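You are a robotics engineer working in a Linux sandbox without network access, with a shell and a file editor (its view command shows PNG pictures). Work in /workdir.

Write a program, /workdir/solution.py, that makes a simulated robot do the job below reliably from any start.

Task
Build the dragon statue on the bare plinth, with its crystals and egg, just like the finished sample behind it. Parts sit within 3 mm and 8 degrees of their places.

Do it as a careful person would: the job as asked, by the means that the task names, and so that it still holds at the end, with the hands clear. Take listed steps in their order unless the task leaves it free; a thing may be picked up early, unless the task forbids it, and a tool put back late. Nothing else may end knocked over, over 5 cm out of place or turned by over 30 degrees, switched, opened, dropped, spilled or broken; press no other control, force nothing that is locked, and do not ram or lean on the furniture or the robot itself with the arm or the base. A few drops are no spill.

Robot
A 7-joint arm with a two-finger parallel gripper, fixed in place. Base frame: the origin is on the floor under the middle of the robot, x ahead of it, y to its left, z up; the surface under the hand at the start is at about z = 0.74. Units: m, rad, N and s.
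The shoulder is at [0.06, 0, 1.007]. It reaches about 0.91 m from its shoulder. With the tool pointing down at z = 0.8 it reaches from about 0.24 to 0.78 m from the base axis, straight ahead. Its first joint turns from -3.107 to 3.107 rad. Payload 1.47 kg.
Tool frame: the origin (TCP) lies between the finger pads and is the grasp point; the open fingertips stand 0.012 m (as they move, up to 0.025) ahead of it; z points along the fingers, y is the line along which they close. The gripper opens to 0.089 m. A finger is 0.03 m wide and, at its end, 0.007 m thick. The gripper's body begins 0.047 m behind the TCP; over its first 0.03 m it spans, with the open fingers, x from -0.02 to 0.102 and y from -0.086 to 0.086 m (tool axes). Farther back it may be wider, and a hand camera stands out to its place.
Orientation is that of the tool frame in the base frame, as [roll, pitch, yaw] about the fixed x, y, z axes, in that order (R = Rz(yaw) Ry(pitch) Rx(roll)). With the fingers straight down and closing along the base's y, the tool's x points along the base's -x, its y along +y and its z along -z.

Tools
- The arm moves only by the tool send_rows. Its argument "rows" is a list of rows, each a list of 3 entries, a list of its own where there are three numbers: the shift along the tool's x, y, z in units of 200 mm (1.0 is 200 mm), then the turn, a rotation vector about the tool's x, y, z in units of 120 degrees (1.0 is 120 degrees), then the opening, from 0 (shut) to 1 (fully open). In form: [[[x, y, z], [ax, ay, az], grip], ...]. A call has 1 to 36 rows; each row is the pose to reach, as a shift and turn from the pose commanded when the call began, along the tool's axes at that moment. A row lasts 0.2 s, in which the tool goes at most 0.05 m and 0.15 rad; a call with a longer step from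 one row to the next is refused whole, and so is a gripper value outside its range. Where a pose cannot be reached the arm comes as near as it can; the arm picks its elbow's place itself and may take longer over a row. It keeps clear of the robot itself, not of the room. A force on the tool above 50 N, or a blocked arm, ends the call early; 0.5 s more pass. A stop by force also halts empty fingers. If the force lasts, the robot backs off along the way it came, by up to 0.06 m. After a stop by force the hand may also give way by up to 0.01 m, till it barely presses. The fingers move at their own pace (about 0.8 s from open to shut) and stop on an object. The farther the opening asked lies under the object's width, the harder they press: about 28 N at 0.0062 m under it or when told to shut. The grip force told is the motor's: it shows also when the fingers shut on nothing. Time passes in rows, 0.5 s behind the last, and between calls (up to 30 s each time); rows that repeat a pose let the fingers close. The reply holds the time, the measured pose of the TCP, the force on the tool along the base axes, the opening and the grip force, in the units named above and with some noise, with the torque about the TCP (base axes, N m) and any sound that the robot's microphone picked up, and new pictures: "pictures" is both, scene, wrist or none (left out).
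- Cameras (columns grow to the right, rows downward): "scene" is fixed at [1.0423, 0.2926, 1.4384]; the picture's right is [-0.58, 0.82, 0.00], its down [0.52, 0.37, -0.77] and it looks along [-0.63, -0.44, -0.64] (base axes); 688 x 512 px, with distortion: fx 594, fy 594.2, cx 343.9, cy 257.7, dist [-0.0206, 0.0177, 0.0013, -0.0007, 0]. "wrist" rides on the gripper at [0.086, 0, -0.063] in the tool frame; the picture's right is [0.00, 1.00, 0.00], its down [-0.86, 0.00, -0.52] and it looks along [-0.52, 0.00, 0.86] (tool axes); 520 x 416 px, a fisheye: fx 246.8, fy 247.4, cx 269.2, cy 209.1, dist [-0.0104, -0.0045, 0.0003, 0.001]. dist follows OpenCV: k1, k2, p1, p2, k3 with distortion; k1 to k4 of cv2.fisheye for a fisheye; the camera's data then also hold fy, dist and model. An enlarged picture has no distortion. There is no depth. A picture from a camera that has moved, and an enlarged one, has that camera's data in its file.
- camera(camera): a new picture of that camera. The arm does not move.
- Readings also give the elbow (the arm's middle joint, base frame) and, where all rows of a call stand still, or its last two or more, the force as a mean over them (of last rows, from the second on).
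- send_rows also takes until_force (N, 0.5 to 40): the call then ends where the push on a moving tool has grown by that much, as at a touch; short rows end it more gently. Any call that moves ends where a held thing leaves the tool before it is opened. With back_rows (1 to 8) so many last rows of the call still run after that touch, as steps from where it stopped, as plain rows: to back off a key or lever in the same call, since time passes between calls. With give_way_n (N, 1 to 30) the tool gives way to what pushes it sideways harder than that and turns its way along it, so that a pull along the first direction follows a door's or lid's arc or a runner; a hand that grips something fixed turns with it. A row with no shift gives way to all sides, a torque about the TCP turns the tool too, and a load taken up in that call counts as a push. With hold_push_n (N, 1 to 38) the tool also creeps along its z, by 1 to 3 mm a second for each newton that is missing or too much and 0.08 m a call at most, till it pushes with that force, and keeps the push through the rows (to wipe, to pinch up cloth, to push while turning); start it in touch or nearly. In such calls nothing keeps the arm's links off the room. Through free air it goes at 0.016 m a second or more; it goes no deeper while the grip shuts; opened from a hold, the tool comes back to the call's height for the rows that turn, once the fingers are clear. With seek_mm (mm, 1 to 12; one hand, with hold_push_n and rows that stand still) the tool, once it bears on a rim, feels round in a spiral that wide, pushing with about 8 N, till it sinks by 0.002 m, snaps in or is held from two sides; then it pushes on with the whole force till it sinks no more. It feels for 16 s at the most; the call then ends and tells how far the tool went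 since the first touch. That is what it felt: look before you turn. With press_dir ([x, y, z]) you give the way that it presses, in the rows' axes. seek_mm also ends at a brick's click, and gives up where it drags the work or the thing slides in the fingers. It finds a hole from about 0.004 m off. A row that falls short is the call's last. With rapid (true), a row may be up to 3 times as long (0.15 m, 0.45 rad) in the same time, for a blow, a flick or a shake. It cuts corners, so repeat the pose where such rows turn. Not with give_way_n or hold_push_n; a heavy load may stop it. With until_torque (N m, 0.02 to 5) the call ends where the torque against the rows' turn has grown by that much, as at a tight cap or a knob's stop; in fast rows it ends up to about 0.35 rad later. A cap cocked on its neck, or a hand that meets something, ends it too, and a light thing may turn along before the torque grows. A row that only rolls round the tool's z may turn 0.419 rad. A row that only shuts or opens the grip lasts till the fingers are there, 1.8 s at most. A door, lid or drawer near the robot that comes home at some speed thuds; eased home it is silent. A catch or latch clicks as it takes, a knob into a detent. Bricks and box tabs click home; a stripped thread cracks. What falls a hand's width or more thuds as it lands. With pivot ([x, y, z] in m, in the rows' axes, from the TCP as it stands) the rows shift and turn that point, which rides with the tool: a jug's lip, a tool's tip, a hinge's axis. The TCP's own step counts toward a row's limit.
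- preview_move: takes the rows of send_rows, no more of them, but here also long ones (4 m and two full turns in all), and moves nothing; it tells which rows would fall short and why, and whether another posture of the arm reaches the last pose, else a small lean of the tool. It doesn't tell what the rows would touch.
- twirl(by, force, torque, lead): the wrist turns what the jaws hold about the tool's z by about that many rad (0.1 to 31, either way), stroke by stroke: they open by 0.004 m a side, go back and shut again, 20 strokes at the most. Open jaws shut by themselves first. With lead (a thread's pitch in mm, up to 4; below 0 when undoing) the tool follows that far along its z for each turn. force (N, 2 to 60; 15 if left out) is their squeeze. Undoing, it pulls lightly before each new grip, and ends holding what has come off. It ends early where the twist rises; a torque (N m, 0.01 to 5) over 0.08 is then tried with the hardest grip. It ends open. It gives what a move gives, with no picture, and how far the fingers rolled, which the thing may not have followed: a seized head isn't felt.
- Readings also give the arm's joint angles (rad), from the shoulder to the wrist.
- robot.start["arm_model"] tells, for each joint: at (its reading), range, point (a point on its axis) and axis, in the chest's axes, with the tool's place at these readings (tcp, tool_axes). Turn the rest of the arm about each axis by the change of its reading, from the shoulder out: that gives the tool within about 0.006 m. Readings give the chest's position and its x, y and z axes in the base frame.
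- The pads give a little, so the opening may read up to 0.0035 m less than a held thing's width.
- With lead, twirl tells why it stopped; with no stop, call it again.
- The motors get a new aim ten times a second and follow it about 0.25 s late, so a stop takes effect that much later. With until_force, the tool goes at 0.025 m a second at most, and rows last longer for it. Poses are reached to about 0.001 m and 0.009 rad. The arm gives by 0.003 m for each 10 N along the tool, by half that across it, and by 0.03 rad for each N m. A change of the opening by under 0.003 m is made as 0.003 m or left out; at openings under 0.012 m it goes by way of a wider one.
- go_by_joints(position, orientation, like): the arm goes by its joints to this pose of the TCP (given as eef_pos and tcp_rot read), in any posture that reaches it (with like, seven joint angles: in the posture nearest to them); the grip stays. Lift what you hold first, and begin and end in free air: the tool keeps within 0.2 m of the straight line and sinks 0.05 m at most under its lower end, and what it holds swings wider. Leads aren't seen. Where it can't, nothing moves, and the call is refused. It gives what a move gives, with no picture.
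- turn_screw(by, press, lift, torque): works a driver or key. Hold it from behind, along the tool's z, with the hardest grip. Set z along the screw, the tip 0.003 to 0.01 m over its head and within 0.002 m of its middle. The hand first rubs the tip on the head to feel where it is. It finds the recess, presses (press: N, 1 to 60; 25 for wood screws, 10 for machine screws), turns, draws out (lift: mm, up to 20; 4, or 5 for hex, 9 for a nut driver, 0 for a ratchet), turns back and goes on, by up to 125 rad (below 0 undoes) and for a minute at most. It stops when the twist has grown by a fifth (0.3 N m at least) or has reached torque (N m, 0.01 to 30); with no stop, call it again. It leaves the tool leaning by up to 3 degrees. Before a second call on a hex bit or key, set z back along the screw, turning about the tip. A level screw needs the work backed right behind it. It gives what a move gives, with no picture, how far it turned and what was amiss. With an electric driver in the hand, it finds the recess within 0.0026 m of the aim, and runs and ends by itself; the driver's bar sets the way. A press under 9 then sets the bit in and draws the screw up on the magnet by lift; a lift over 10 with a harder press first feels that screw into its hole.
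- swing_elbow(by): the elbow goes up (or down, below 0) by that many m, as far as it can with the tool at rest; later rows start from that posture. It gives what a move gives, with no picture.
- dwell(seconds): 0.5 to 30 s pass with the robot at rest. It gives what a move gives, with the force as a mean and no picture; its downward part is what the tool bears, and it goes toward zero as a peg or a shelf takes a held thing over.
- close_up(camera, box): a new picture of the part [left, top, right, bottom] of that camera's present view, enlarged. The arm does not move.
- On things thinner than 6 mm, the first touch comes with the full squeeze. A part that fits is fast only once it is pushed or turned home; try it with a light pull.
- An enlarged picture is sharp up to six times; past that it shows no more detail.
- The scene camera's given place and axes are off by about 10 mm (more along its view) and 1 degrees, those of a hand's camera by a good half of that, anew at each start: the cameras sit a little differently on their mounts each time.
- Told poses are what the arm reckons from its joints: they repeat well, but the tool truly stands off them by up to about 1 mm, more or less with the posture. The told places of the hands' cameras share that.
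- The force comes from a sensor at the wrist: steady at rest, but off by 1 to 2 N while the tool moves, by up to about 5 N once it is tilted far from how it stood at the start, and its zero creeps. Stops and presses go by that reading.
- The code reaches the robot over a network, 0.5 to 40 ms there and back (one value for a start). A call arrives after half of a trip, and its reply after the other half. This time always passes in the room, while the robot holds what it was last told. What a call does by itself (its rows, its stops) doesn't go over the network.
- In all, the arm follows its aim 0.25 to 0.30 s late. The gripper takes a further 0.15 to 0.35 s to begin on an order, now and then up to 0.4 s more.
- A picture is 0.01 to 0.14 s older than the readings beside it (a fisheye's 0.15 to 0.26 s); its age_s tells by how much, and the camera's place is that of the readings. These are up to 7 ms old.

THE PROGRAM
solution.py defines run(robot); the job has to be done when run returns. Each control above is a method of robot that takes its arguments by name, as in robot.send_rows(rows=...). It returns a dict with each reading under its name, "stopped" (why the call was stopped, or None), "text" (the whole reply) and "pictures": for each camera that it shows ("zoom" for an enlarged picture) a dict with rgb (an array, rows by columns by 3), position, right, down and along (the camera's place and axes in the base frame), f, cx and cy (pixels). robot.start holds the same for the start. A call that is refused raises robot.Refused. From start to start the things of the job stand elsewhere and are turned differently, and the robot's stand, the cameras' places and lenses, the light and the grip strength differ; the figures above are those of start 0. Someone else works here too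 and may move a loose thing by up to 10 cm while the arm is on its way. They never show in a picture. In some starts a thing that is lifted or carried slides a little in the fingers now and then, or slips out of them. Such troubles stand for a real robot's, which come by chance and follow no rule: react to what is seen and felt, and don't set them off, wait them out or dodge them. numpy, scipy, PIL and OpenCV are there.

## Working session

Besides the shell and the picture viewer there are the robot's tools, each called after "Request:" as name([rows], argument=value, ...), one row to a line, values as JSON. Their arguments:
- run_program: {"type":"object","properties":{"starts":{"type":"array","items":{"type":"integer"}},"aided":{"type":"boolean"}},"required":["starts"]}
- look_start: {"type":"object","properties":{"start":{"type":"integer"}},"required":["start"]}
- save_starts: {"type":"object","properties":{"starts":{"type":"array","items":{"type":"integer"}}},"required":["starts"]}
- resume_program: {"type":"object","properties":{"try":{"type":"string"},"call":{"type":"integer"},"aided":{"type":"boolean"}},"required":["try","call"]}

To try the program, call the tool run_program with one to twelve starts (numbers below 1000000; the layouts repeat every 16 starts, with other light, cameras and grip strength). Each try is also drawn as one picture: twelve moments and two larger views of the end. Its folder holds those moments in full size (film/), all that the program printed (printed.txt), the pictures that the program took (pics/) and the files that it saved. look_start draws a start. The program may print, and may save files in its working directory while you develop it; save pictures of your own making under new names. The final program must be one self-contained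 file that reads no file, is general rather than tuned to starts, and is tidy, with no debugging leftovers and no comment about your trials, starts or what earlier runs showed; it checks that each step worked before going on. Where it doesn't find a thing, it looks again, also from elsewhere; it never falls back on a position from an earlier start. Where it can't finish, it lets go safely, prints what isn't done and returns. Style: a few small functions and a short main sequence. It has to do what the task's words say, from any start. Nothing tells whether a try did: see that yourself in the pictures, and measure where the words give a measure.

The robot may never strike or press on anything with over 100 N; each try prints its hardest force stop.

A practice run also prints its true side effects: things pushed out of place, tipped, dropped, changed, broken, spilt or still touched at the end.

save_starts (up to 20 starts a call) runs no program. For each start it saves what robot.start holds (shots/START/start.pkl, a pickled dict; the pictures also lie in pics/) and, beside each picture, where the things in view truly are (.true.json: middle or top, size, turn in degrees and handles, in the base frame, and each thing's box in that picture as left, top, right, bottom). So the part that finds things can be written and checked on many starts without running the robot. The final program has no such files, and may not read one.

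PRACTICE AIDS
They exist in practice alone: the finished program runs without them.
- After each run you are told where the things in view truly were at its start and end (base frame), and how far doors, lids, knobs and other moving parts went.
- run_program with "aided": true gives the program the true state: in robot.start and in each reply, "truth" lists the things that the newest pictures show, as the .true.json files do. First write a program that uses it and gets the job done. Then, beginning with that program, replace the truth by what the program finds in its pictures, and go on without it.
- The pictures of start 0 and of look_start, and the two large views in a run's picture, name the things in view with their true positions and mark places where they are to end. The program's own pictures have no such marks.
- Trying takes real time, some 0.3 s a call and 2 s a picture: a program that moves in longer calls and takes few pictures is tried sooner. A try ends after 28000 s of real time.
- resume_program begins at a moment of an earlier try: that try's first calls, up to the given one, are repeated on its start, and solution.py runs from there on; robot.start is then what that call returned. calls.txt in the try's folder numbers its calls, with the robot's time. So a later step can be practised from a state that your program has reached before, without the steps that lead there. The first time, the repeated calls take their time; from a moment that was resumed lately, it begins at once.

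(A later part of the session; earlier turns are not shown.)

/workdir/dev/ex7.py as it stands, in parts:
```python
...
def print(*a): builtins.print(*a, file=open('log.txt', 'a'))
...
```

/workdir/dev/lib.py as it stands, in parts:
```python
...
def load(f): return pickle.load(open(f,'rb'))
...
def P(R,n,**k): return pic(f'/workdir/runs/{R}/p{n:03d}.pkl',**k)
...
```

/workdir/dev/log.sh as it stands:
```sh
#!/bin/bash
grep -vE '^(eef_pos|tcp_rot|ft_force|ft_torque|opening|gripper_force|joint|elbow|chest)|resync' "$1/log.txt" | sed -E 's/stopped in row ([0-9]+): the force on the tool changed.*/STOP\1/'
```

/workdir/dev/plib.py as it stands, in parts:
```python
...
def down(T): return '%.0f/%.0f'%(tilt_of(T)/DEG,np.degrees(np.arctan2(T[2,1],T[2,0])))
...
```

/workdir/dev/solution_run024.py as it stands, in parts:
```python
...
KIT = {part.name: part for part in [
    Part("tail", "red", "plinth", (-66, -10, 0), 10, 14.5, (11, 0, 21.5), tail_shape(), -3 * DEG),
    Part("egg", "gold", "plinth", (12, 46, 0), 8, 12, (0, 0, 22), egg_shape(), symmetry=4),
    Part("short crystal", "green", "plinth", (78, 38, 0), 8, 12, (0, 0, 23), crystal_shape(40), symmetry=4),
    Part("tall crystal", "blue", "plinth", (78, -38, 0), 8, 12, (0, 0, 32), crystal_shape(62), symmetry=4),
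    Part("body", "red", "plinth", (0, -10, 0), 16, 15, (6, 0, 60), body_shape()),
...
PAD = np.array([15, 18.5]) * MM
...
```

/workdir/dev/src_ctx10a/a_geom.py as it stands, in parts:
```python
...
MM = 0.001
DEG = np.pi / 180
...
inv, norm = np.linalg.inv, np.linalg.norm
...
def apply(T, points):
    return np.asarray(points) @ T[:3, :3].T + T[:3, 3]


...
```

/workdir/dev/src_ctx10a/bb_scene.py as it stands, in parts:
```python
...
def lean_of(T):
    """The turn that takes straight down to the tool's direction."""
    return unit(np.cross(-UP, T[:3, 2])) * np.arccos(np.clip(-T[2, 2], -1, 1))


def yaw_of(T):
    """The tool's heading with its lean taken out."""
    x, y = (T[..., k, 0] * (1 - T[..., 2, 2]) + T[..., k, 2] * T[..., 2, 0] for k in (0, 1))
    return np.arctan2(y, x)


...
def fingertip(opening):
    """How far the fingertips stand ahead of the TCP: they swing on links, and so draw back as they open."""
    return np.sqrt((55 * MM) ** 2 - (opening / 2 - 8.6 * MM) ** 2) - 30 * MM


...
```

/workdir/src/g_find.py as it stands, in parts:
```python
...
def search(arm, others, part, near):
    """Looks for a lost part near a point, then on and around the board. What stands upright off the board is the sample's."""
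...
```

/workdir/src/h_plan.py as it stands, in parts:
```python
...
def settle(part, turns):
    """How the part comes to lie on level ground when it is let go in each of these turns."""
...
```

```bash
cd /workdir; sed -n '/==== tail/,/==== egg/p' runs/026_start91/log.txt | cut -c1-250; ls runs/026_start91 | head -30; sed -n '/^ *2[89][0-9]\.\|^ *3[0-3][0-9]\./p' runs/026_start93/calls.txt | head -5; head -5 runs/026_start93/calls.txt
```

```text
 153.3 ==== tail call 90
 170.1 locate tail 0.86 [ 499.3 -360.4  773.3] yaw 90 tilt 1.1 | err [-1.4 -0.5 -0.2] true yaw -90.0 tilt 0 age 0 p32 (1.1s)
 170.1 plan goal cost 0.0 rise 0 lean 0 roll 1.2 width 20.0 risk 0.0 ()  | pick lean 0 roll 1.0 of 58 (0.0s)
 182.8 pick True opening 20.0 of 20.0 call 107 (0.0s)
 202.8 fit_in_hand 0.90 271 tip [-1.3 -0.8 -0.2] turn [ 1.8 -0.8  1.2] open 20.0 [ 608.1 -197.7  859.6] yaw -175 tilt 26.3 | err [ 0.3 -0.7 -0.5] true yaw 6.0 tilt 26 age 0 k1 (0.2s)
 202.8 plan goal cost 0.0 rise 0 lean 1 roll 1.2 width 20.0 risk 0.0 []  (0.0s)
 207.6 INJECT drop tail [ 590.9 -202.5  876.8] opening 0.0 call 125
 263.7 identify tail 0.83 [ 651.1 -251.4  805.9] yaw 83 tilt 179.3 | err [-0.5 -1.1 -0.4] true yaw -97.0 tilt 179 age 0 p49 k2 (8.7s)
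 279.6 match_plinth 0.60 [ 589.  -190.3  783.1] 89.3 (0.0s)
 309.1 calibrate [ 588.9 -191.2  783.3] 89.59 mount [-1.5 -3.5 -6.2] [-0.3  0.2  0.4] share 0.94 (1.2s)
 309.1 follow_plinth moved [-0.1 -0.9  0.2] 0.2 (1.7s)
 309.1 plan board cost 21.3 rise 63 lean 63 roll -0.6 width 23.0 risk 3.1 () k3 | pick lean 0 roll -2.5 of 1122 (4.2s)
 328.2    closed p57 p58 opening 23.6 force [0.  0.4 1.1] [ 651.1 -251.4  806. ] yaw 83 tilt 179.3 | err [-0.5 -1.1 -0.2] true yaw -96.0 tilt 179 age 0
 330.0 pick True opening 23.6 of 23.0 call 199 (0.1s)
 348.6 fit_in_hand 0.87 296 tip [-1.  -0.2  0.4] turn [ 0.1  2.2 -0.8] open 23.6 [ 604.7 -198.1  898.3] yaw -54 tilt 150.6 | err [-0.9  0.1  0.3] true yaw 127.0 tilt 150 age 0 k4 (0.2s)
 356.8 set_down None (0.0s)
 563.2 identify tail 0.36 [642.2 206.3 730.7] yaw -87 tilt 99.4 | err [361.7 854.6 720.7] true yaw 107.0 tilt 59 age 0 p113 k5 (9.2s)
 622.0 identify tail 0.37 [740.7 211.5 761.8] yaw -135 tilt 99.6 | err [442.5 859.9 748.7] true yaw 107.0 tilt 59 age 0 p125 k6 (8.4s)
 653.6 identify tail 0.35 [642.  206.5 731.3] yaw -91 tilt 101.2 | err [361.4 854.7 720.7] true yaw 107.0 tilt 59 age 0 p131 k7 (8.8s)
 670.5 match_plinth 0.65 [ 588.9 -191.2  783.3] 89.6 (0.1s)
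 698.6 calibrate [ 589.2 -190.7  782.4] 89.52 mount [-0.8 -2.9 -5.8] [-0.2  0.1  0.4] share 1.00 (1.0s)
 698.6 follow_plinth moved [ 0.2  0.5 -0.8] -0.1 (1.6s)
 698.6   LOST
 698.6 ==== egg call 455
after_egg.pkl
after_tail.pkl
calls.txt
film
film.png
k001_hand.pkl
k002_identify.pkl
k003_plan.pkl
k004_hand.pkl
k005_identify.pkl
k006_identify.pkl
k007_identify.pkl
k008_hand.pkl
k009_identify.pkl
k010_plan.pkl
k011_hand.pkl
k012_plan.pkl
k013_hand.pkl
k014_plan.pkl
k015_hand.pkl
k016_plan.pkl
k017_identify.pkl
k018_plan.pkl
k019_hand.pkl
k020_plan.pkl
k021_hand.pkl
k022_plan.pkl
k023_hand.pkl
log.txt
p001.pkl
1 6.0 s send_rows
2 7.0 s dwell
3 7.0 s camera
4 9.0 s send_rows
5 10.0 s dwell
```

View /workdir/runs/026_start93/film.png

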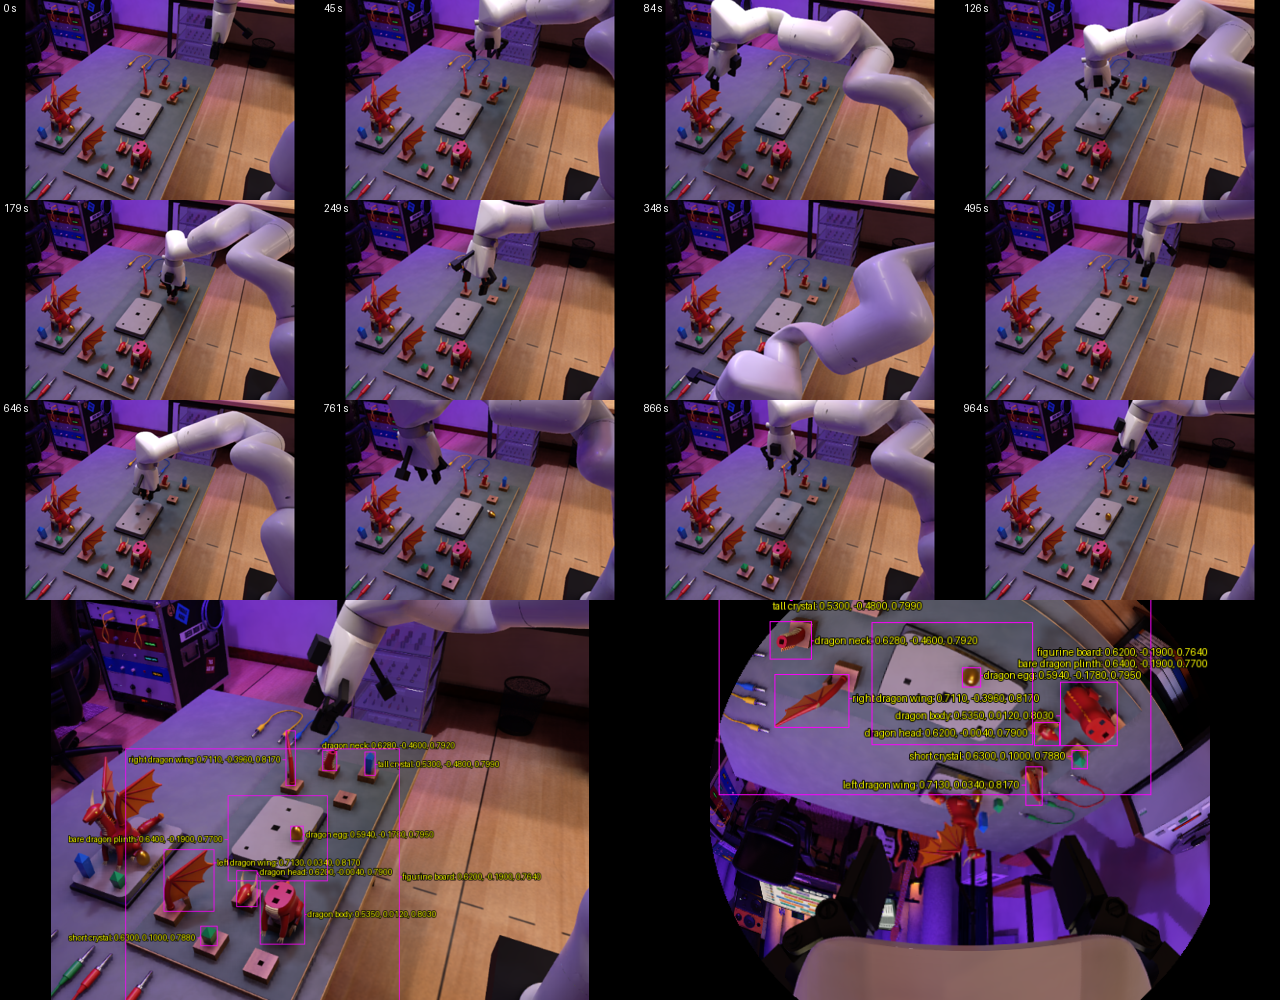

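```bash
cd /workdir; cat dev/lib.py | head -40; cat > /tmp/a.py <<'EOF'
exec(open("/workdir/dev/plib.py").read())
R='026_start93'
for n in range(66,79):
    p=P(R,n); print(n,p.tcp[:3,3]/MM,'yaw %.0f'%(yaw_of(p.tcp)/DEG),lean_of(p.tcp)/DEG,p.eye/MM)
ims=[cv2.resize(P(R,n).lens['rgb'],(520,416)) for n in (66,67,68,69,70,71)]
cv2.imwrite('v/a.png',np.vstack([np.hstack(ims[:3]),np.hstack(ims[3:])])[...,::-1])
d=NS(**load('runs/026_start91/k003_plan.pkl')); T=d.choice[2]; print(T[:3,3]/MM, down(T), apply(T,KIT['tail'].solid).min(0)/MM,apply(T,KIT['tail'].solid).max(0)/MM); t=T@d.choice[0]; print(t[:3,3]/MM,t[:3,2],t[:3,1]); print(d.others['blocks']['board'][0][:3,3])
EOF
python3 /tmp/a.py; awk '$2>=345 && $2<=375' runs/026_start91/calls.txt; ls runs/026_start91/film
```

```text
import pickle,glob,sys,os,time
from types import SimpleNamespace as NS
def src(*names):
    for n in names: exec(compile(open(f'/workdir/src/{n}.py').read(),n,'exec'),globals())
src(*[os.path.basename(f)[:-3] for f in sorted(glob.glob('/workdir/src/*.py'))])
np.set_printoptions(precision=2,suppress=True,linewidth=170)
def load(f): return pickle.load(open(f,'rb'))
def pic(f,mount=None,gains=None):
    d=load(f); tcp=d['tcp']
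    if d['rgb'].ndim<3: d['rgb']=cv2.imdecode(d['rgb'],1)
    if mount is None: mount=d.get('mount')
    if np.shape(tcp)==(3,): T=np.eye(4); T[:3,:3]=d['R']; T[:3,3]=tcp; tcp=T
    p=Picture(d,tcp,d.get('opening',.089),np.eye(4),d.get('gains',1) if gains is None else gains); p.name=f; p.data=d
    if mount is not None: p.mount=mount
    return p
STANDS = {"head": (-20, 180, 90), "tail": (-90, -170, 90), "left wing": (95, 260, 90), "right wing": (50, -170, 90), "egg": (-110, 295, 90),
          "short crystal": (-10, 290, 90), "tall crystal": (-110, -290, 90), "neck": (-10, -270, 180), "body": (-105, 200, 90)}
def stands(plinth):
    B=plinth@upright((0,0,0),-np.pi/2)
    return {n:B@upright(np.array([x,y,-10])*MM,a*DEG) for n,(x,y,a) in STANDS.items()}
SOCK={"tail":("plinth",(-66,-10,0)),"egg":("plinth",(12,46,0)),"short crystal":("plinth",(78,38,0)),"tall crystal":("plinth",(78,-38,0)),"body":("plinth",(0,-10,0)),
      "neck":("body",(21,0,74)),"right wing":("body",(-5,-12,74)),"left wing":("body",(-5,12,74)),"head":("neck",(8,0,50))}
def goals(plinth):
    g={'plinth':plinth}
    for n,(p,s) in SOCK.items(): g[n]=g[p]@pose(np.array(s)*MM)
    return g
def dataset(name,runs=None):
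    """(picture, nominal pose, world) for every modelling view of the part"""
    out=[]; order=list(SOCK)
    for run,(pl,m) in load('/workdir/dev/sets.pkl').items():
        if runs and run[:3] not in runs: continue
        for f in sorted(glob.glob(f'/workdir/runs/{run}/{name.replace(" ","")}*.pkl')):
            w=stands(pl)
            if run.startswith('012'):
                g=goals(pl)
                for n in order[:order.index(name)+('_g' in f)]: w[n]=g[n]
            out.append((pic(f,m),w[name],scene_of(w,pl)))
    return out
def gridview(p,T,a,b,ra,rb,off=0,px=6):
    A,B=np.meshgrid(np.arange(ra[0],ra[1],1/px),np.arange(rb[1],rb[0],-1/px)); a,b=np.array(a,float),np.array(b,float)
66 [ 576.2 -370.1 1010.7] yaw -90 [-27.96  -0.06   0.  ] [ 575.55 -412.54 1116.49]
67 [602.3 102.8 992.2] yaw -60 [-0.05 -0.14  0.  ] [ 644.55   27.19 1066.07]
68 [561.2 103.5 991.9] yaw -120 [-0.08 -0.26  0.  ] [ 517.08   28.06 1065.57]
69 [ 430.   138.5 1011.2] yaw 0 [ -0.04 -28.08   0.  ] [ 470.64  137.98 1116.39]
70 [617.  158.4 992.2] yaw 30 [-0.02 -0.14  0.  ] [ 691.2   200.99 1065.97]
71 [ 547.9   80.6 1000.6] yaw 60 [12.89 -7.69  0.  ] [ 579.4   135.55 1093.96]
72 [561.5 173.6 992.1] yaw 120 [-0.05  0.08  0.  ] [ 517.64  247.94 1066.17]
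73 [593.6 262.3 870.7] yaw -180 [ -0.35 -24.69   0.  ] [483.31 262.04 901.57]
74 [701.4 262.7 885.5] yaw 30 [-0.16  0.1   0.  ] [776.06 305.31 958.87]
75 [589.1 261.6 862.4] yaw 0 [ -0.19 -27.9    0.  ] [629.97 261.31 967.8 ]
76 [699.9 211.6 863. ] yaw -90 [11.8   0.31 -0.  ] [699.09 110.95 917.6 ]
77 [663.2 198.5 849.5] yaw -120 [ 21.41 -12.08   0.  ] [607.9  102.88 880.58]
78 [ 705.1 -448.3 1012.9] yaw -30 [-14.3  -23.83   0.  ] [ 741.16 -469.5  1118.2 ]
[ 470.15 -271.05  817.54] 118/-94 [ 443.9  -285.21  759.53] [ 492.75 -238.96  827.95]
[ 452.82 -268.91  812.03] [ 0.42  0.79 -0.45] [ 0.26 -0.58 -0.77]
[ 0.57 -0.19  0.75]
212 347.6 s send_rows
213 348.6 s dwell
214 348.7 s close_up
215 353.4 s send_rows
216 356.8 s send_rows
217 357.9 s send_rows
218 359.3 s send_rows
219 360.5 s send_rows
220 362.4 s send_rows
221 364.4 s go_by_joints
222 365.6 s send_rows
223 366.6 s dwell
224 366.6 s camera
225 369.5 s send_rows
226 370.5 s dwell
227 370.5 s camera
228 373.5 s send_rows
229 374.5 s dwell
230 374.5 s camera
00_0s.png
01_57s.png
02_114s.png
03_180s.png
04_279s.png
05_442s.png
06_616s.png
07_829s.png
08_965s.png
09_1131s.png
10_1256s.png
11_1467s.png
```

View /workdir/v/a.png

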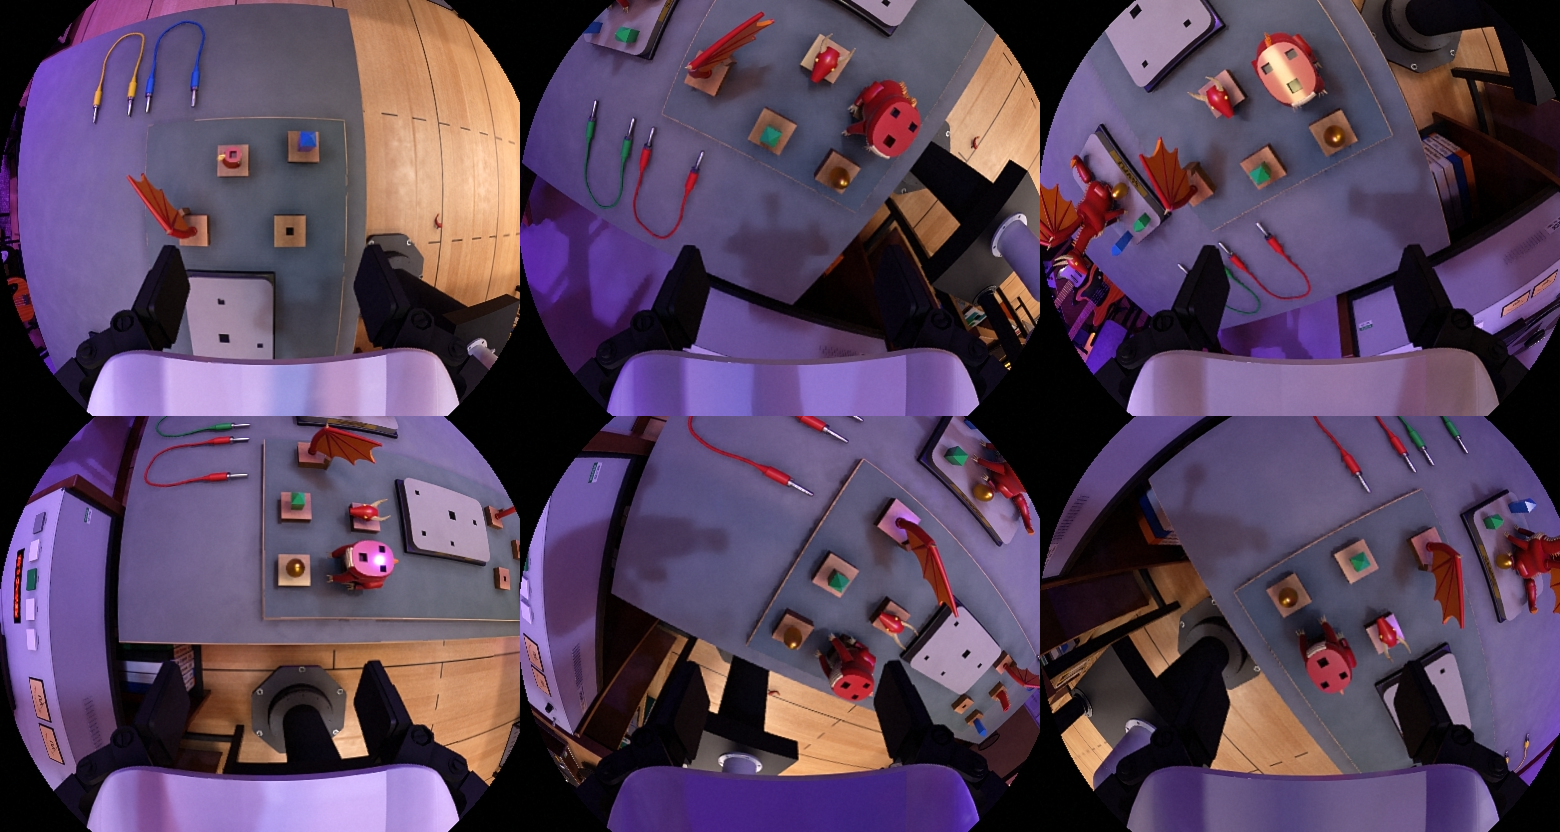

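```bash
cd /workdir; for s in 87 90 92 94 95 86 88 89; do echo "== $s"; sed -n '/==== tail/,/==== egg/p' runs/026_start$s/log.txt | grep -E "plan (stand|board).*pick lean|closed|left the|GONE|sink|plug_in|locate|>s" | sed -e 's/| err.*//' -e 's/stopped in row/row/' | cut -c1-150 | grep -A5 -E "plan stand|w34|width 34" | grep -v "^--"; done | head -120
```

```text
== 87
 419.1 plan board cost 20.2 rise 58 lean 45 roll 1.3 width 34.6 risk 5.7 () k5 | pick lean 54 roll -2.2 of 918 (2.0s)
 441.3    closed p79 p80 opening 34.4 force [-0.7 -1.2 -0.1] [ 523.3 -277.6  775.2] yaw -147 tilt 139.8 
 448.5       STOP send_rows row 12: the held thing left the tool; the commanded pose is now the measured one
 449.5 see_in_hand GONE (0.2s)
 537.8 plan stand cost 0.0 rise 0 lean 58 roll 1.3 width 12.4 risk 8.2 () k7 | pick lean 0 roll -1.8 of 1940 (0.1s)
 551.9    closed p101 p102 opening 15.2 force [-0.4 -0.3  0.4] [ 545.9 -283.3  766.1] yaw 2 tilt 57.8 
 599.8 sink -2.0 (0.0s)
 603.3 plug_in True (0.1s)
 624.1 locate tail 0.92 [ 548.9 -360.7  772.9] yaw -180 tilt 1.1 
 714.8 sink -0.9 (0.0s)
== 90
 282.8 plan stand cost 2.2 rise 4 lean 61 roll -1.0 width 22.2 risk 4.8 () k2 | pick lean 9 roll 2.0 of 4516 (0.5s)
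 303.8    closed p53 p54 opening 21.2 force [0.5 0.  2.9] [ 542.4 -322.3  782.3] yaw 86 tilt 68.7 
 310.6       STOP send_rows row 10: the held thing left the tool; the commanded pose is now the measured one
 311.6 see_in_hand GONE (0.2s)
 399.9 plan stand cost 0.0 rise 0 lean 59 roll 0.9 width 20.6 risk 5.2 () k4 | pick lean 0 roll 2.5 of 2004 (0.2s)
 420.2    closed p75 p76 opening 21.2 force [-0.5  0.8  0.9] [ 637.1 -160.5  795.1] yaw 95 tilt 58.9 
 442.8       STOP send_rows row 10: the held thing left the tool; the commanded pose is now the measured one
 538.7 plan stand cost 0.2 rise 0 lean 62 roll 0.2 width 13.2 risk 5.6 () k8 | pick lean 0 roll -0.3 of 1894 (0.1s)
 554.2    closed p101 p102 opening 15.7 force [0.  0.6 1. ] [ 545.8 -180.6  766.8] yaw -71 tilt 61.6 
 560.9       STOP send_rows row 9: the held thing left the tool; the commanded pose is now the measured one
 561.9 see_in_hand GONE (0.2s)
 655.1 plan board cost 21.1 rise 65 lean 37 roll -1.6 width 31.9 risk 9.5 () k10 | pick lean 63 roll -1.1 of 818 (1.8s)
 674.1    closed p123 p124 opening 32.8 force [0.2 0.3 1.2] [ 622.8 -177.5  802.8] yaw 172 tilt 144.6 
 802.0 plan stand cost 0.1 rise 0 lean 41 roll 0.2 width 11.4 risk 7.3 () k13 | pick lean 36 roll 0.6 of 3478 (0.1s)
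 820.3    closed p149 p150 opening 8.8 force [1.  0.3 1.2] [ 553.5 -133.8  771.4] yaw 56 tilt 76.6 
 868.8 sink -1.4 (0.1s)
 872.1 plug_in True (0.1s)
 900.2 locate tail 0.89 [ 551.7 -311.2  773.2] yaw 89 tilt 1.4 
 990.4 sink -1.0 (0.0s)
== 92
 586.9 plan stand cost 0.0 rise 0 lean 59 roll 0.9 width 19.7 risk 5.1 () k8 | pick lean 0 roll -1.6 of 2002 (0.1s)
 606.0    closed p108 p109 opening 21.1 force [ 0.  -0.4 -1. ] [ 554.6 -261.1  766.7] yaw -37 tilt 58.7 
 653.3 sink 14.4 (0.1s)
 671.7 sink 14.0 (0.1s)
 690.1 sink 13.2 (0.1s)
 705.0 sink 11.5 (0.0s)
== 94
 996.7 plan stand cost 0.0 rise 0 lean 59 roll 0.9 width 19.9 risk 5.9 () k17 | pick lean 0 roll 2.1 of 1996 (0.1s)
1010.3    closed p182 p183 opening 22.4 force [-0.6  1.   0.3] [ 599.4 -186.1  766.2] yaw 112 tilt 58.6 
1013.4       STOP send_rows row 4: the held thing left the tool; the commanded pose is now the measured one
== 95
 422.4 plan stand cost 0.0 rise 0 lean 59 roll 1.1 width 14.9 risk 6.3 () k4 | pick lean 0 roll 1.1 of 2096 (0.1s)
 441.2    closed p75 p76 opening 17.3 force [-0.1  0.  -0.1] [ 406.5 -147.7  766.1] yaw -175 tilt 59.0 
 463.0       STOP send_rows row 13: the held thing left the tool; the commanded pose is now the measured one
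 464.0 see_in_hand GONE (0.3s)
 565.6 plan board cost 23.0 rise 58 lean 29 roll -0.5 width 66.6 risk 10.2 () k6 | pick lean 63 roll -1.4 of 812 (2.0s)
 584.8    closed p100 p101 opening 65.5 force [-1.5 -0.6  2. ] [ 522.8 -143.2  803.1] yaw 109 tilt 144.6 
 717.9 plan stand cost 0.0 rise 0 lean 59 roll 1.1 width 15.0 risk 6.6 () k9 | pick lean 0 roll 2.1 of 2020 (0.1s)
 738.9    closed p126 p127 opening 17.3 force [-0.3 -0.1 -0.1] [ 450.7 -175.2  766.1] yaw 125 tilt 58.8 
 828.9 sink -0.6 (0.2s)
 832.4 plug_in True (0.2s)
 859.6 locate tail 0.19 [ 458.6 -363.3  765.1] yaw -177 tilt 16.3 
 954.4 plan board cost 22.4 rise 68 lean 54 roll 1.2 width 34.5 risk 7.0 () k13 | pick lean 45 roll 1.0 of 892 (1.7s)
 976.6    closed p155 p156 opening 34.0 force [-0.3  0.3 -0.7] [ 504.5 -335.   775.3] yaw 25 tilt 140.1 
1110.1 plan board cost 19.3 rise 20 lean 60 roll 0.4 width 12.1 risk 4.7 () k16 | pick lean 9 roll 1.2 of 1448 (2.3s)
1131.9    closed p181 p182 opening 14.1 force [-1.1  0.1 -0.1] [ 335.5 -267.1  762. ] yaw 159 tilt 133.3 
== 86
 770.4 plan board cost 21.4 rise 63 lean 47 roll -2.2 width 34.6 risk 9.2 () k13 | pick lean 54 roll -2.2 of 902 (1.7s)
 789.9    closed p135 p136 opening 34.3 force [-0.2 -0.7 -0.3] [ 478.8 -256.5  775.7] yaw -147 tilt 139.7 
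 921.1 plan stand cost 0.0 rise 0 lean 59 roll 1.1 width 15.0 risk 7.2 () k16 | pick lean 0 roll 1.8 of 2006 (0.1s)
 941.6    closed p161 p162 opening 17.2 force [0.1 0.2 0.3] [ 485.8 -155.3  766.5] yaw 146 tilt 58.8 
 985.9 sink -0.1 (0.0s)
 989.6 plug_in True (0.1s)
1013.6 locate tail 0.92 [ 501.3 -359.1  773.5] yaw 179 tilt 3.8 
1109.9 sink -0.4 (0.0s)
== 88
 421.9 plan stand cost 0.2 rise 0 lean 59 roll -0.0 width 12.1 risk 7.3 () k5 | pick lean 9 roll 2.0 of 2510 (0.2s)
 440.8    closed p80 p81 opening 13.9 force [ 0.2  0.4 -0.3] [ 522.8 -137.9  765.4] yaw 144 tilt 68.1 
 481.7 sink -0.4 (0.0s)
 485.4 plug_in True (0.1s)
 509.4 locate tail 0.84 [ 550.5 -359.9  772.9] yaw -90 tilt 0.2 
 597.8 sink -0.3 (0.0s)
== 89
 440.4 plan stand cost 0.2 rise 0 lean 58 roll -0.2 width 12.4 risk 6.8 () k5 | pick lean 0 roll -1.3 of 2008 (0.1s)
 459.1    closed p80 p81 opening 15.1 force [-1.6  1.   3.8] [ 582.1 -309.8  765. ] yaw -23 tilt 57.9 
 502.4 sink 1.4 (0.0s)
 506.3 plug_in True (0.1s)
 534.0 locate tail 0.93 [ 599.6 -357.6  773.3] yaw -91 tilt 4.2 
 617.4 sink 15.5 (0.0s)
```

```bash
cd /workdir; cat > /tmp/a.py <<'EOF'
exec(open("/workdir/dev/plib.py").read())
L=[(90,54),(90,76),(90,102),(94,183),(95,76),(87,80),(86,162),(88,81),(92,109),(95,127),(87,102),(89,81)]
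ims=[]
for s,n in L:
    im=cv2.resize(P('026_start%d'%s,n).lens['rgb'],(380,380)); im=np.clip((im/255.)**.7*255,0,255).astype(np.uint8); cv2.putText(im,f'{s} p{n}',(5,20),0,.7,(255,255,0),2); ims.append(im)
cv2.imwrite('v/a.png',np.vstack([np.hstack(ims[i:i+4]) for i in (0,4,8)])[...,::-1])
for s,k in [(90,2),(90,4),(90,8),(94,17),(95,4),(87,5),(86,16),(88,5),(92,8),(95,9),(87,7),(89,5)]:
    d=NS(**load('runs/026_start%d/k%03d_plan.pkl'%(s,k))); t,w,_=d.choice; part=KIT['tail']
    q=apply(inv(t),part.solid); pad=fingertip(w)-PAD[1]; m=(abs(q[:,0])<PAD[0])&(abs(q[:,2]-pad)<PAD[1])
    a=q[m][q[m][:,1].argmax()]; b=q[m][q[m][:,1].argmin()]
    print(s,k,'w %.1f'%(w/MM),'contacts in part',apply(t,a)/MM,apply(t,b)/MM,'pad',(a-[0,0,pad])/MM,(b-[0,0,pad])/MM,'com',(apply(inv(t),part.centre_of_mass)-[0,0,pad])/MM)
EOF
python3 /tmp/a.py
```

```text
90 2 w 22.2 contacts in part [-6.87  6.31 19.77] [-29.67  10.93  11.66] pad [-14.29  11.12   6.51] [ -6.53 -11.12  13.72] com [-16.01   7.91  10.48]
90 4 w 20.6 contacts in part [-16.82  35.92  39.16] [-32.66  18.38  19.17] pad [14.99 10.31 15.91] [ -6.96 -10.31   8.76] com [-21.37  11.71   6.71]
90 8 w 13.2 contacts in part [-17.13  36.58  46.27] [-29.06  35.31  29.58] pad [10.6   6.58 13.15] [-5.05 -6.58 10.99] com [-29.21  17.45  24.99]
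94 17 w 19.9 contacts in part [-17.75  33.99  39.25] [-32.66  18.38  19.17] pad [14.25  9.96 17.92] [-6.87 -9.96 12.78] com [-21.37  11.99  10.6 ]
95 4 w 14.9 contacts in part [-14.6   38.47  44.26] [-31.09  33.05  31.62] pad [14.19  7.45 15.64] [-1.24 -7.45 14.52] com [-25.29  19.94   6.62]
87 5 w 34.6 contacts in part [ -4.33  -4.05 -13.12] [17.41  3.23 16.51] pad [ 0.56 17.28 -2.81] [ -4.99 -17.28  10.54] com [ 1.68  3.82 25.19]
86 16 w 15.0 contacts in part [-14.6   38.47  44.26] [-31.6   30.82  29.31] pad [14.29  7.51 15.7 ] [-4.21 -7.51 14.01] com [-25.29  19.67   6.66]
88 5 w 12.1 contacts in part [-21.42  25.76  29.52] [-30.48  34.17  31.9 ] pad [-14.85   6.06  12.95] [-11.56  -6.06  13.81] com [-31.43  26.11  13.37]
92 8 w 19.7 contacts in part [-17.75  33.99  39.25] [-32.66  18.38  19.17] pad [14.25  9.86 13.76] [-7.01 -9.86  8.48] com [-21.37  12.2    6.57]
95 9 w 15.0 contacts in part [-14.6   38.47  44.26] [-31.6   30.82  29.31] pad [14.25  7.48 15.63] [-4.28 -7.48 13.87] com [-25.29  19.78   6.63]
87 7 w 12.4 contacts in part [-14.6   38.47  44.26] [-31.09  33.05  31.62] pad [ 7.74  6.2  15.17] [-9.8  -6.2  14.89] com [-29.61  24.28   6.53]
89 5 w 12.4 contacts in part [-20.84  25.88  26.91] [-31.09  33.05  31.62] pad [-14.68   6.22  12.68] [-10.11  -6.22  14.44] com [-29.61  24.54   6.41]
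```

View /workdir/v/a.png

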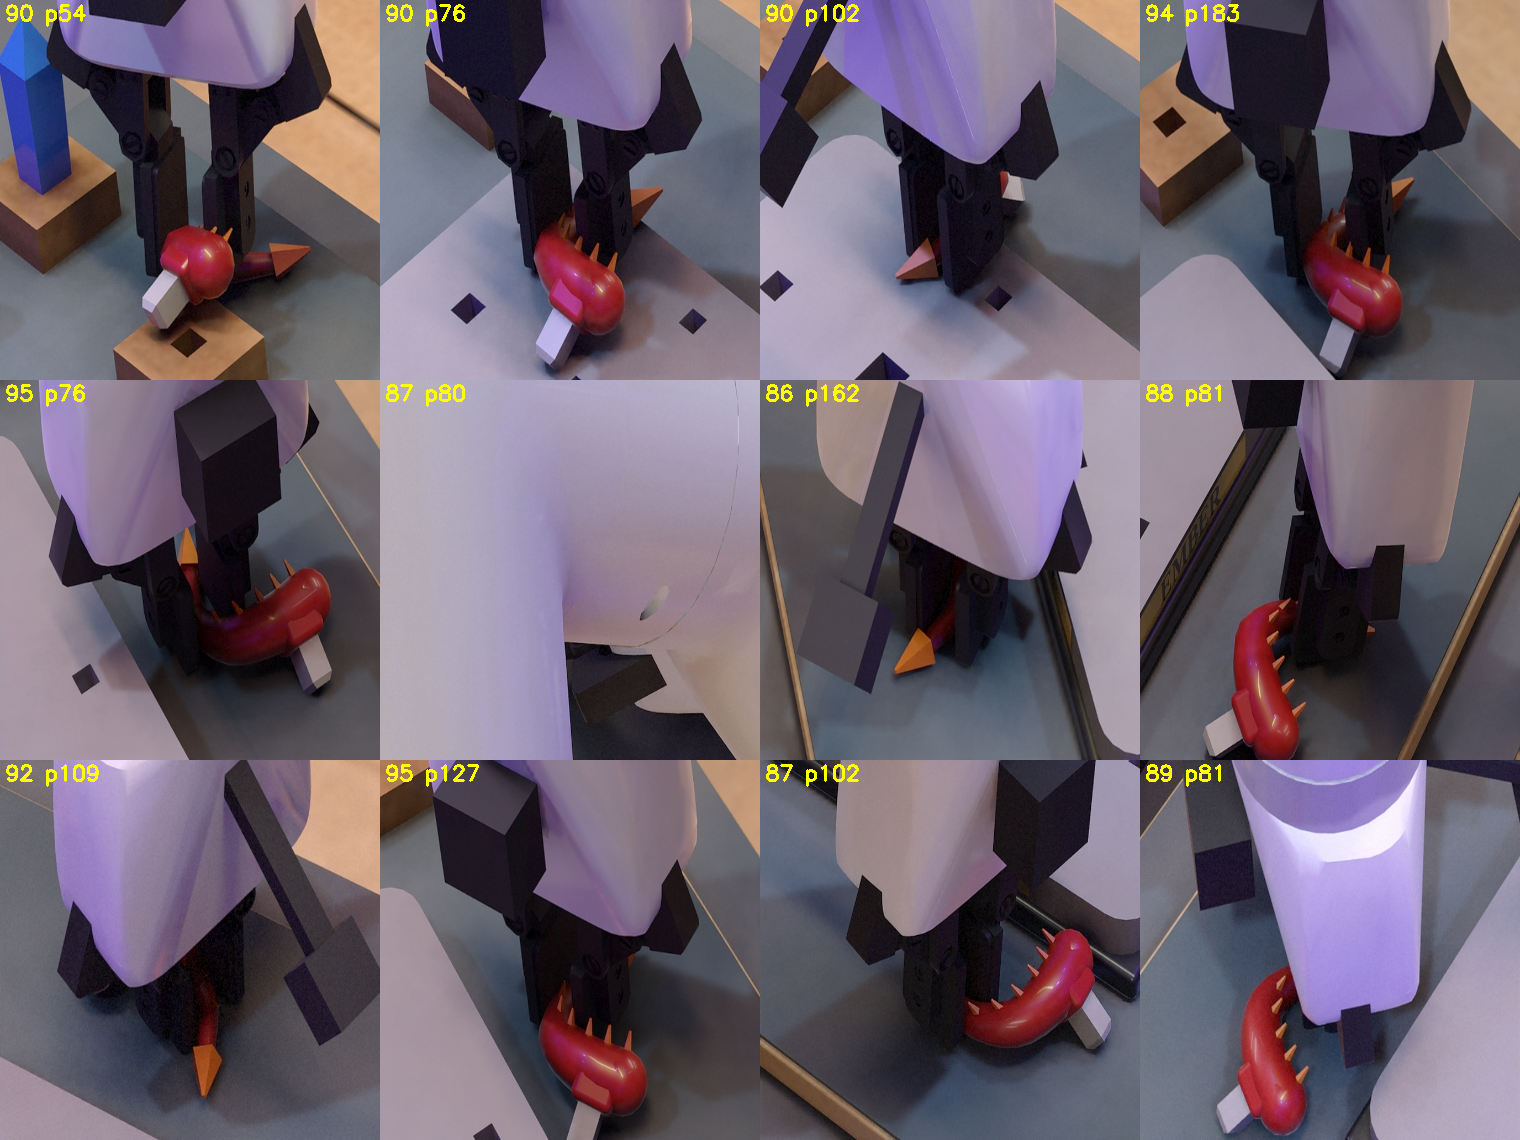

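```bash
cd /workdir; cat > /tmp/a.py <<'EOF'
exec(open("/workdir/dev/plib.py").read())
import re
rows=[]
for R in sorted(glob.glob('runs/02[56]*')):
    last=None; down_=False
    for l in open(R+'/log.txt'):
        w=l.split()
        if len(w)<2: continue
        if w[1]=='====': last=None; down_=False
        if w[1]=='plan' and w[2]!='NONE':
            m=re.search(r' k(\d+)',l); last=(w[2],NS(**load(R+'/k%03d_plan.pkl'%int(m[1])))) if m else None; down_=False
        if w[1]=='set_down': down_=True
        if w[1]=='identify' and down_ and last and last[0]=='board':
            m=re.search(r' k(\d+)',l); e=NS(**load(R+'/k%03d_identify.pkl'%int(m[1]))); d=last[1]; part=KIT[d.part]
            sh=float(re.search(r' (\d\.\d\d) ',l)[1])
            t=d.choice[2]@d.choice[0]; a=apply(d.choice[2],part.centre_of_mass); b=apply(e.pose,part.centre_of_mass)
            turn=d.choice[2].copy(); turn[:3,3]=0; rest=settle(part,turn[None])[0]
            rows.append((abs(t[2,1]),f'{R[-2:]} {d.part:13s} slope {np.degrees(np.arcsin(abs(t[2,1]))):3.0f} lean {norm(lean_of(t))/DEG:3.0f} w{d.choice[1]/MM:3.0f} moved {norm((a-b)[:2])/MM:4.0f} share {sh} let go {down(d.choice[2])} expect {down(rest)} got {down(e.pose)}'))
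            down_=False
for _,s in sorted(rows): print(s)
EOF
python3 /tmp/a.py
```

```text
86 tail          slope   0 lean  63 w 10 moved   68 share 0.87 let go 119/-89 expect 71/-123 got 141/68
81 egg           slope   0 lean   0 w 26 moved   15 share 0.74 let go 39/39 expect 87/37 got 104/82
92 tail          slope   0 lean  36 w 67 moved   12 share 0.88 let go 109/-138 expect 70/-123 got 59/-102
81 tail          slope   0 lean  63 w 17 moved   43 share 0.82 let go 105/-52 expect 53/-88 got 128/61
78 tail          slope   0 lean  27 w 34 moved   59 share 0.86 let go 114/-54 expect 50/-79 got 144/78
85 short crystal slope   0 lean  18 w 51 moved    4 share 0.89 let go 84/163 expect 89/180 got 87/-91
81 egg           slope   0 lean   0 w 26 moved   14 share 0.92 let go 42/-100 expect 87/-88 got 104/154
86 tail          slope   0 lean  63 w 20 moved   26 share 0.83 let go 94/179 expect 70/-123 got 145/88
80 neck          slope   0 lean  27 w 65 moved    4 share 0.88 let go 93/61 expect 93/87 got 93/92
92 tail          slope   0 lean  18 w 33 moved    1 share 0.87 let go 154/43 expect 141/66 got 141/70
83 tall crystal  slope   0 lean   9 w 18 moved    5 share 0.94 let go 70/-90 expect 88/-88 got 88/4
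87 egg           slope   0 lean   3 w 25 moved    4 share 0.91 let go 92/0 expect 87/1 got 104/4
94 tail          slope   0 lean  17 w 12 moved    2 share 0.86 let go 141/66 expect 141/66 got 143/77
85 head          slope   0 lean   0 w 43 moved   12 share 0.87 let go 49/-138 expect 74/-106 got 90/-105
82 tall crystal  slope   0 lean  18 w 19 moved    7 share 0.94 let go 124/-91 expect 88/-88 got 88/-2
94 tail          slope   0 lean   7 w 24 moved    2 share 0.85 let go 144/74 expect 144/74 got 140/65
89 egg           slope   0 lean  37 w 26 moved    6 share 0.94 let go 87/89 expect 87/89 got 104/-24
78 neck          slope   0 lean   0 w 27 moved    9 share 0.84 let go 58/-92 expect 93/-86 got 94/-92
83 egg           slope   0 lean   2 w 25 moved    0 share 0.9 let go 101/-58 expect 99/-52 got 104/119
91 egg           slope   0 lean  39 w 26 moved    5 share 0.8 let go 86/-106 expect 87/-102 got 104/78
95 tail          slope   0 lean  54 w 35 moved   69 share 0.85 let go 107/-64 expect 60/-103 got 133/134
82 left wing     slope   1 lean  20 w 67 moved    1 share 0.86 let go 92/58 expect 92/58 got 88/55
86 tail          slope   1 lean   2 w 22 moved    2 share 0.89 let go 141/66 expect 141/66 got 140/65
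88 tail          slope   1 lean   7 w 39 moved    1 share 0.84 let go 70/-123 expect 71/-123 got 68/-122
93 egg           slope   1 lean  17 w 25 moved    4 share 0.84 let go 87/-112 expect 87/-112 got 104/-25
92 tail          slope   1 lean   1 w 36 moved    1 share 0.88 let go 141/66 expect 141/66 got 140/64
87 tail          slope   2 lean   6 w 13 moved    2 share 0.88 let go 135/67 expect 141/66 got 140/64
83 left wing     slope   2 lean   3 w 65 moved    8 share 0.86 let go 92/58 expect 92/58 got 90/58
83 left wing     slope   2 lean   4 w 66 moved  373 share 0.88 let go 92/58 expect 92/58 got 91/56
86 tail          slope   2 lean  47 w 35 moved   26 share 0.83 let go 107/-66 expect 60/-103 got 59/-102
80 tall crystal  slope   3 lean  36 w 73 moved    2 share 0.87 let go 85/73 expect 88/90 got 89/-90
78 left wing     slope   3 lean  37 w 15 moved    2 share 0.86 let go 92/-121 expect 92/-121 got 84/-121
80 right wing    slope   4 lean  28 w 83 moved    1 share 0.85 let go 93/121 expect 93/121 got 85/123
94 egg           slope   4 lean  35 w 25 moved    1 share 0.9 let go 87/-52 expect 87/-52 got 104/137
89 tail          slope   4 lean  18 w 38 moved    9 share 0.87 let go 72/-89 expect 61/-105 got 58/-101
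92 tail          slope   4 lean   4 w 17 moved    4 share 0.86 let go 144/74 expect 144/74 got 140/65
83 short crystal slope   5 lean  18 w 50 moved    6 share 0.88 let go 87/116 expect 87/94 got 87/90
81 egg           slope   5 lean   6 w 45 moved    1 share 0.88 let go 99/-127 expect 99/-127 got 105/40
92 tail          slope   5 lean  15 w 12 moved    2 share 0.89 let go 144/74 expect 144/74 got 144/84
94 tail          slope   5 lean  44 w 32 moved   32 share 0.84 let go 100/-56 expect 60/-103 got 59/-102
78 tail          slope   6 lean   8 w 34 moved  112 share 0.83 let go 136/65 expect 141/66 got 143/68
94 tail          slope   6 lean   7 w 35 moved    0 share 0.86 let go 144/74 expect 144/74 got 144/80
78 tail          slope   6 lean   6 w 35 moved  112 share 0.82 let go 137/65 expect 144/74 got 139/64
79 tail          slope   7 lean  56 w 35 moved   40 share 0.86 let go 116/-47 expect 44/-4 got 59/-102
81 right wing    slope   8 lean  14 w 66 moved    2 share 0.79 let go 92/-57 expect 92/-57 got 84/-56
79 tall crystal  slope   8 lean   8 w 18 moved    2 share 0.91 let go 88/-88 expect 88/-88 got 89/0
79 neck          slope   9 lean  63 w 67 moved    4 share 0.93 let go 91/-165 expect 84/180 got 84/-178
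83 egg           slope  10 lean  14 w 25 moved  124 share 0.22 let go 32/-77 expect 87/-88 got 158/23
85 head          slope  10 lean  63 w 40 moved   24 share 0.85 let go 110/-25 expect 73/1 got 91/-105
90 tail          slope  10 lean  37 w 32 moved   42 share 0.87 let go 112/-62 expect 59/-102 got 77/48
83 tail          slope  10 lean  37 w 35 moved   40 share 0.88 let go 109/-49 expect 50/-80 got 144/84
95 tail          slope  10 lean  29 w 67 moved   25 share 0.82 let go 120/-130 expect 70/-123 got 59/-102
83 egg           slope  11 lean  21 w 26 moved    9 share 0.89 let go 59/106 expect 87/101 got 104/-57
81 egg           slope  12 lean  21 w 26 moved   21 share 0.83 let go 27/51 expect 87/53 got 104/-98
78 tail          slope  12 lean  53 w 65 moved   25 share 0.84 let go 58/25 expect 120/63 got 139/65
83 right wing    slope  15 lean  22 w 15 moved    1 share 0.85 let go 93/121 expect 93/121 got 90/122
80 right wing    slope  19 lean  29 w 15 moved    1 share 0.88 let go 93/121 expect 93/121 got 85/121
81 tail          slope  30 lean  59 w 11 moved   96 share 0.82 let go 121/-65 expect 57/-97 got 145/85
82 tail          slope  39 lean  55 w 10 moved   32 share 0.84 let go 112/-51 expect 49/-75 got 141/70
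91 tail          slope  50 lean  63 w 23 moved  515 share 0.36 let go 118/-94 expect 70/-123 got 99/-158
85 right wing    slope  53 lean  62 w 15 moved    2 share 0.83 let go 93/121 expect 93/121 got 88/119
85 left wing     slope  57 lean  60 w  8 moved    1 share 0.83 let go 92/-121 expect 92/-121 got 85/-122
95 tail          slope  57 lean  60 w 12 moved   30 share 0.88 let go 95/-169 expect 70/-123 got 58/-101
```

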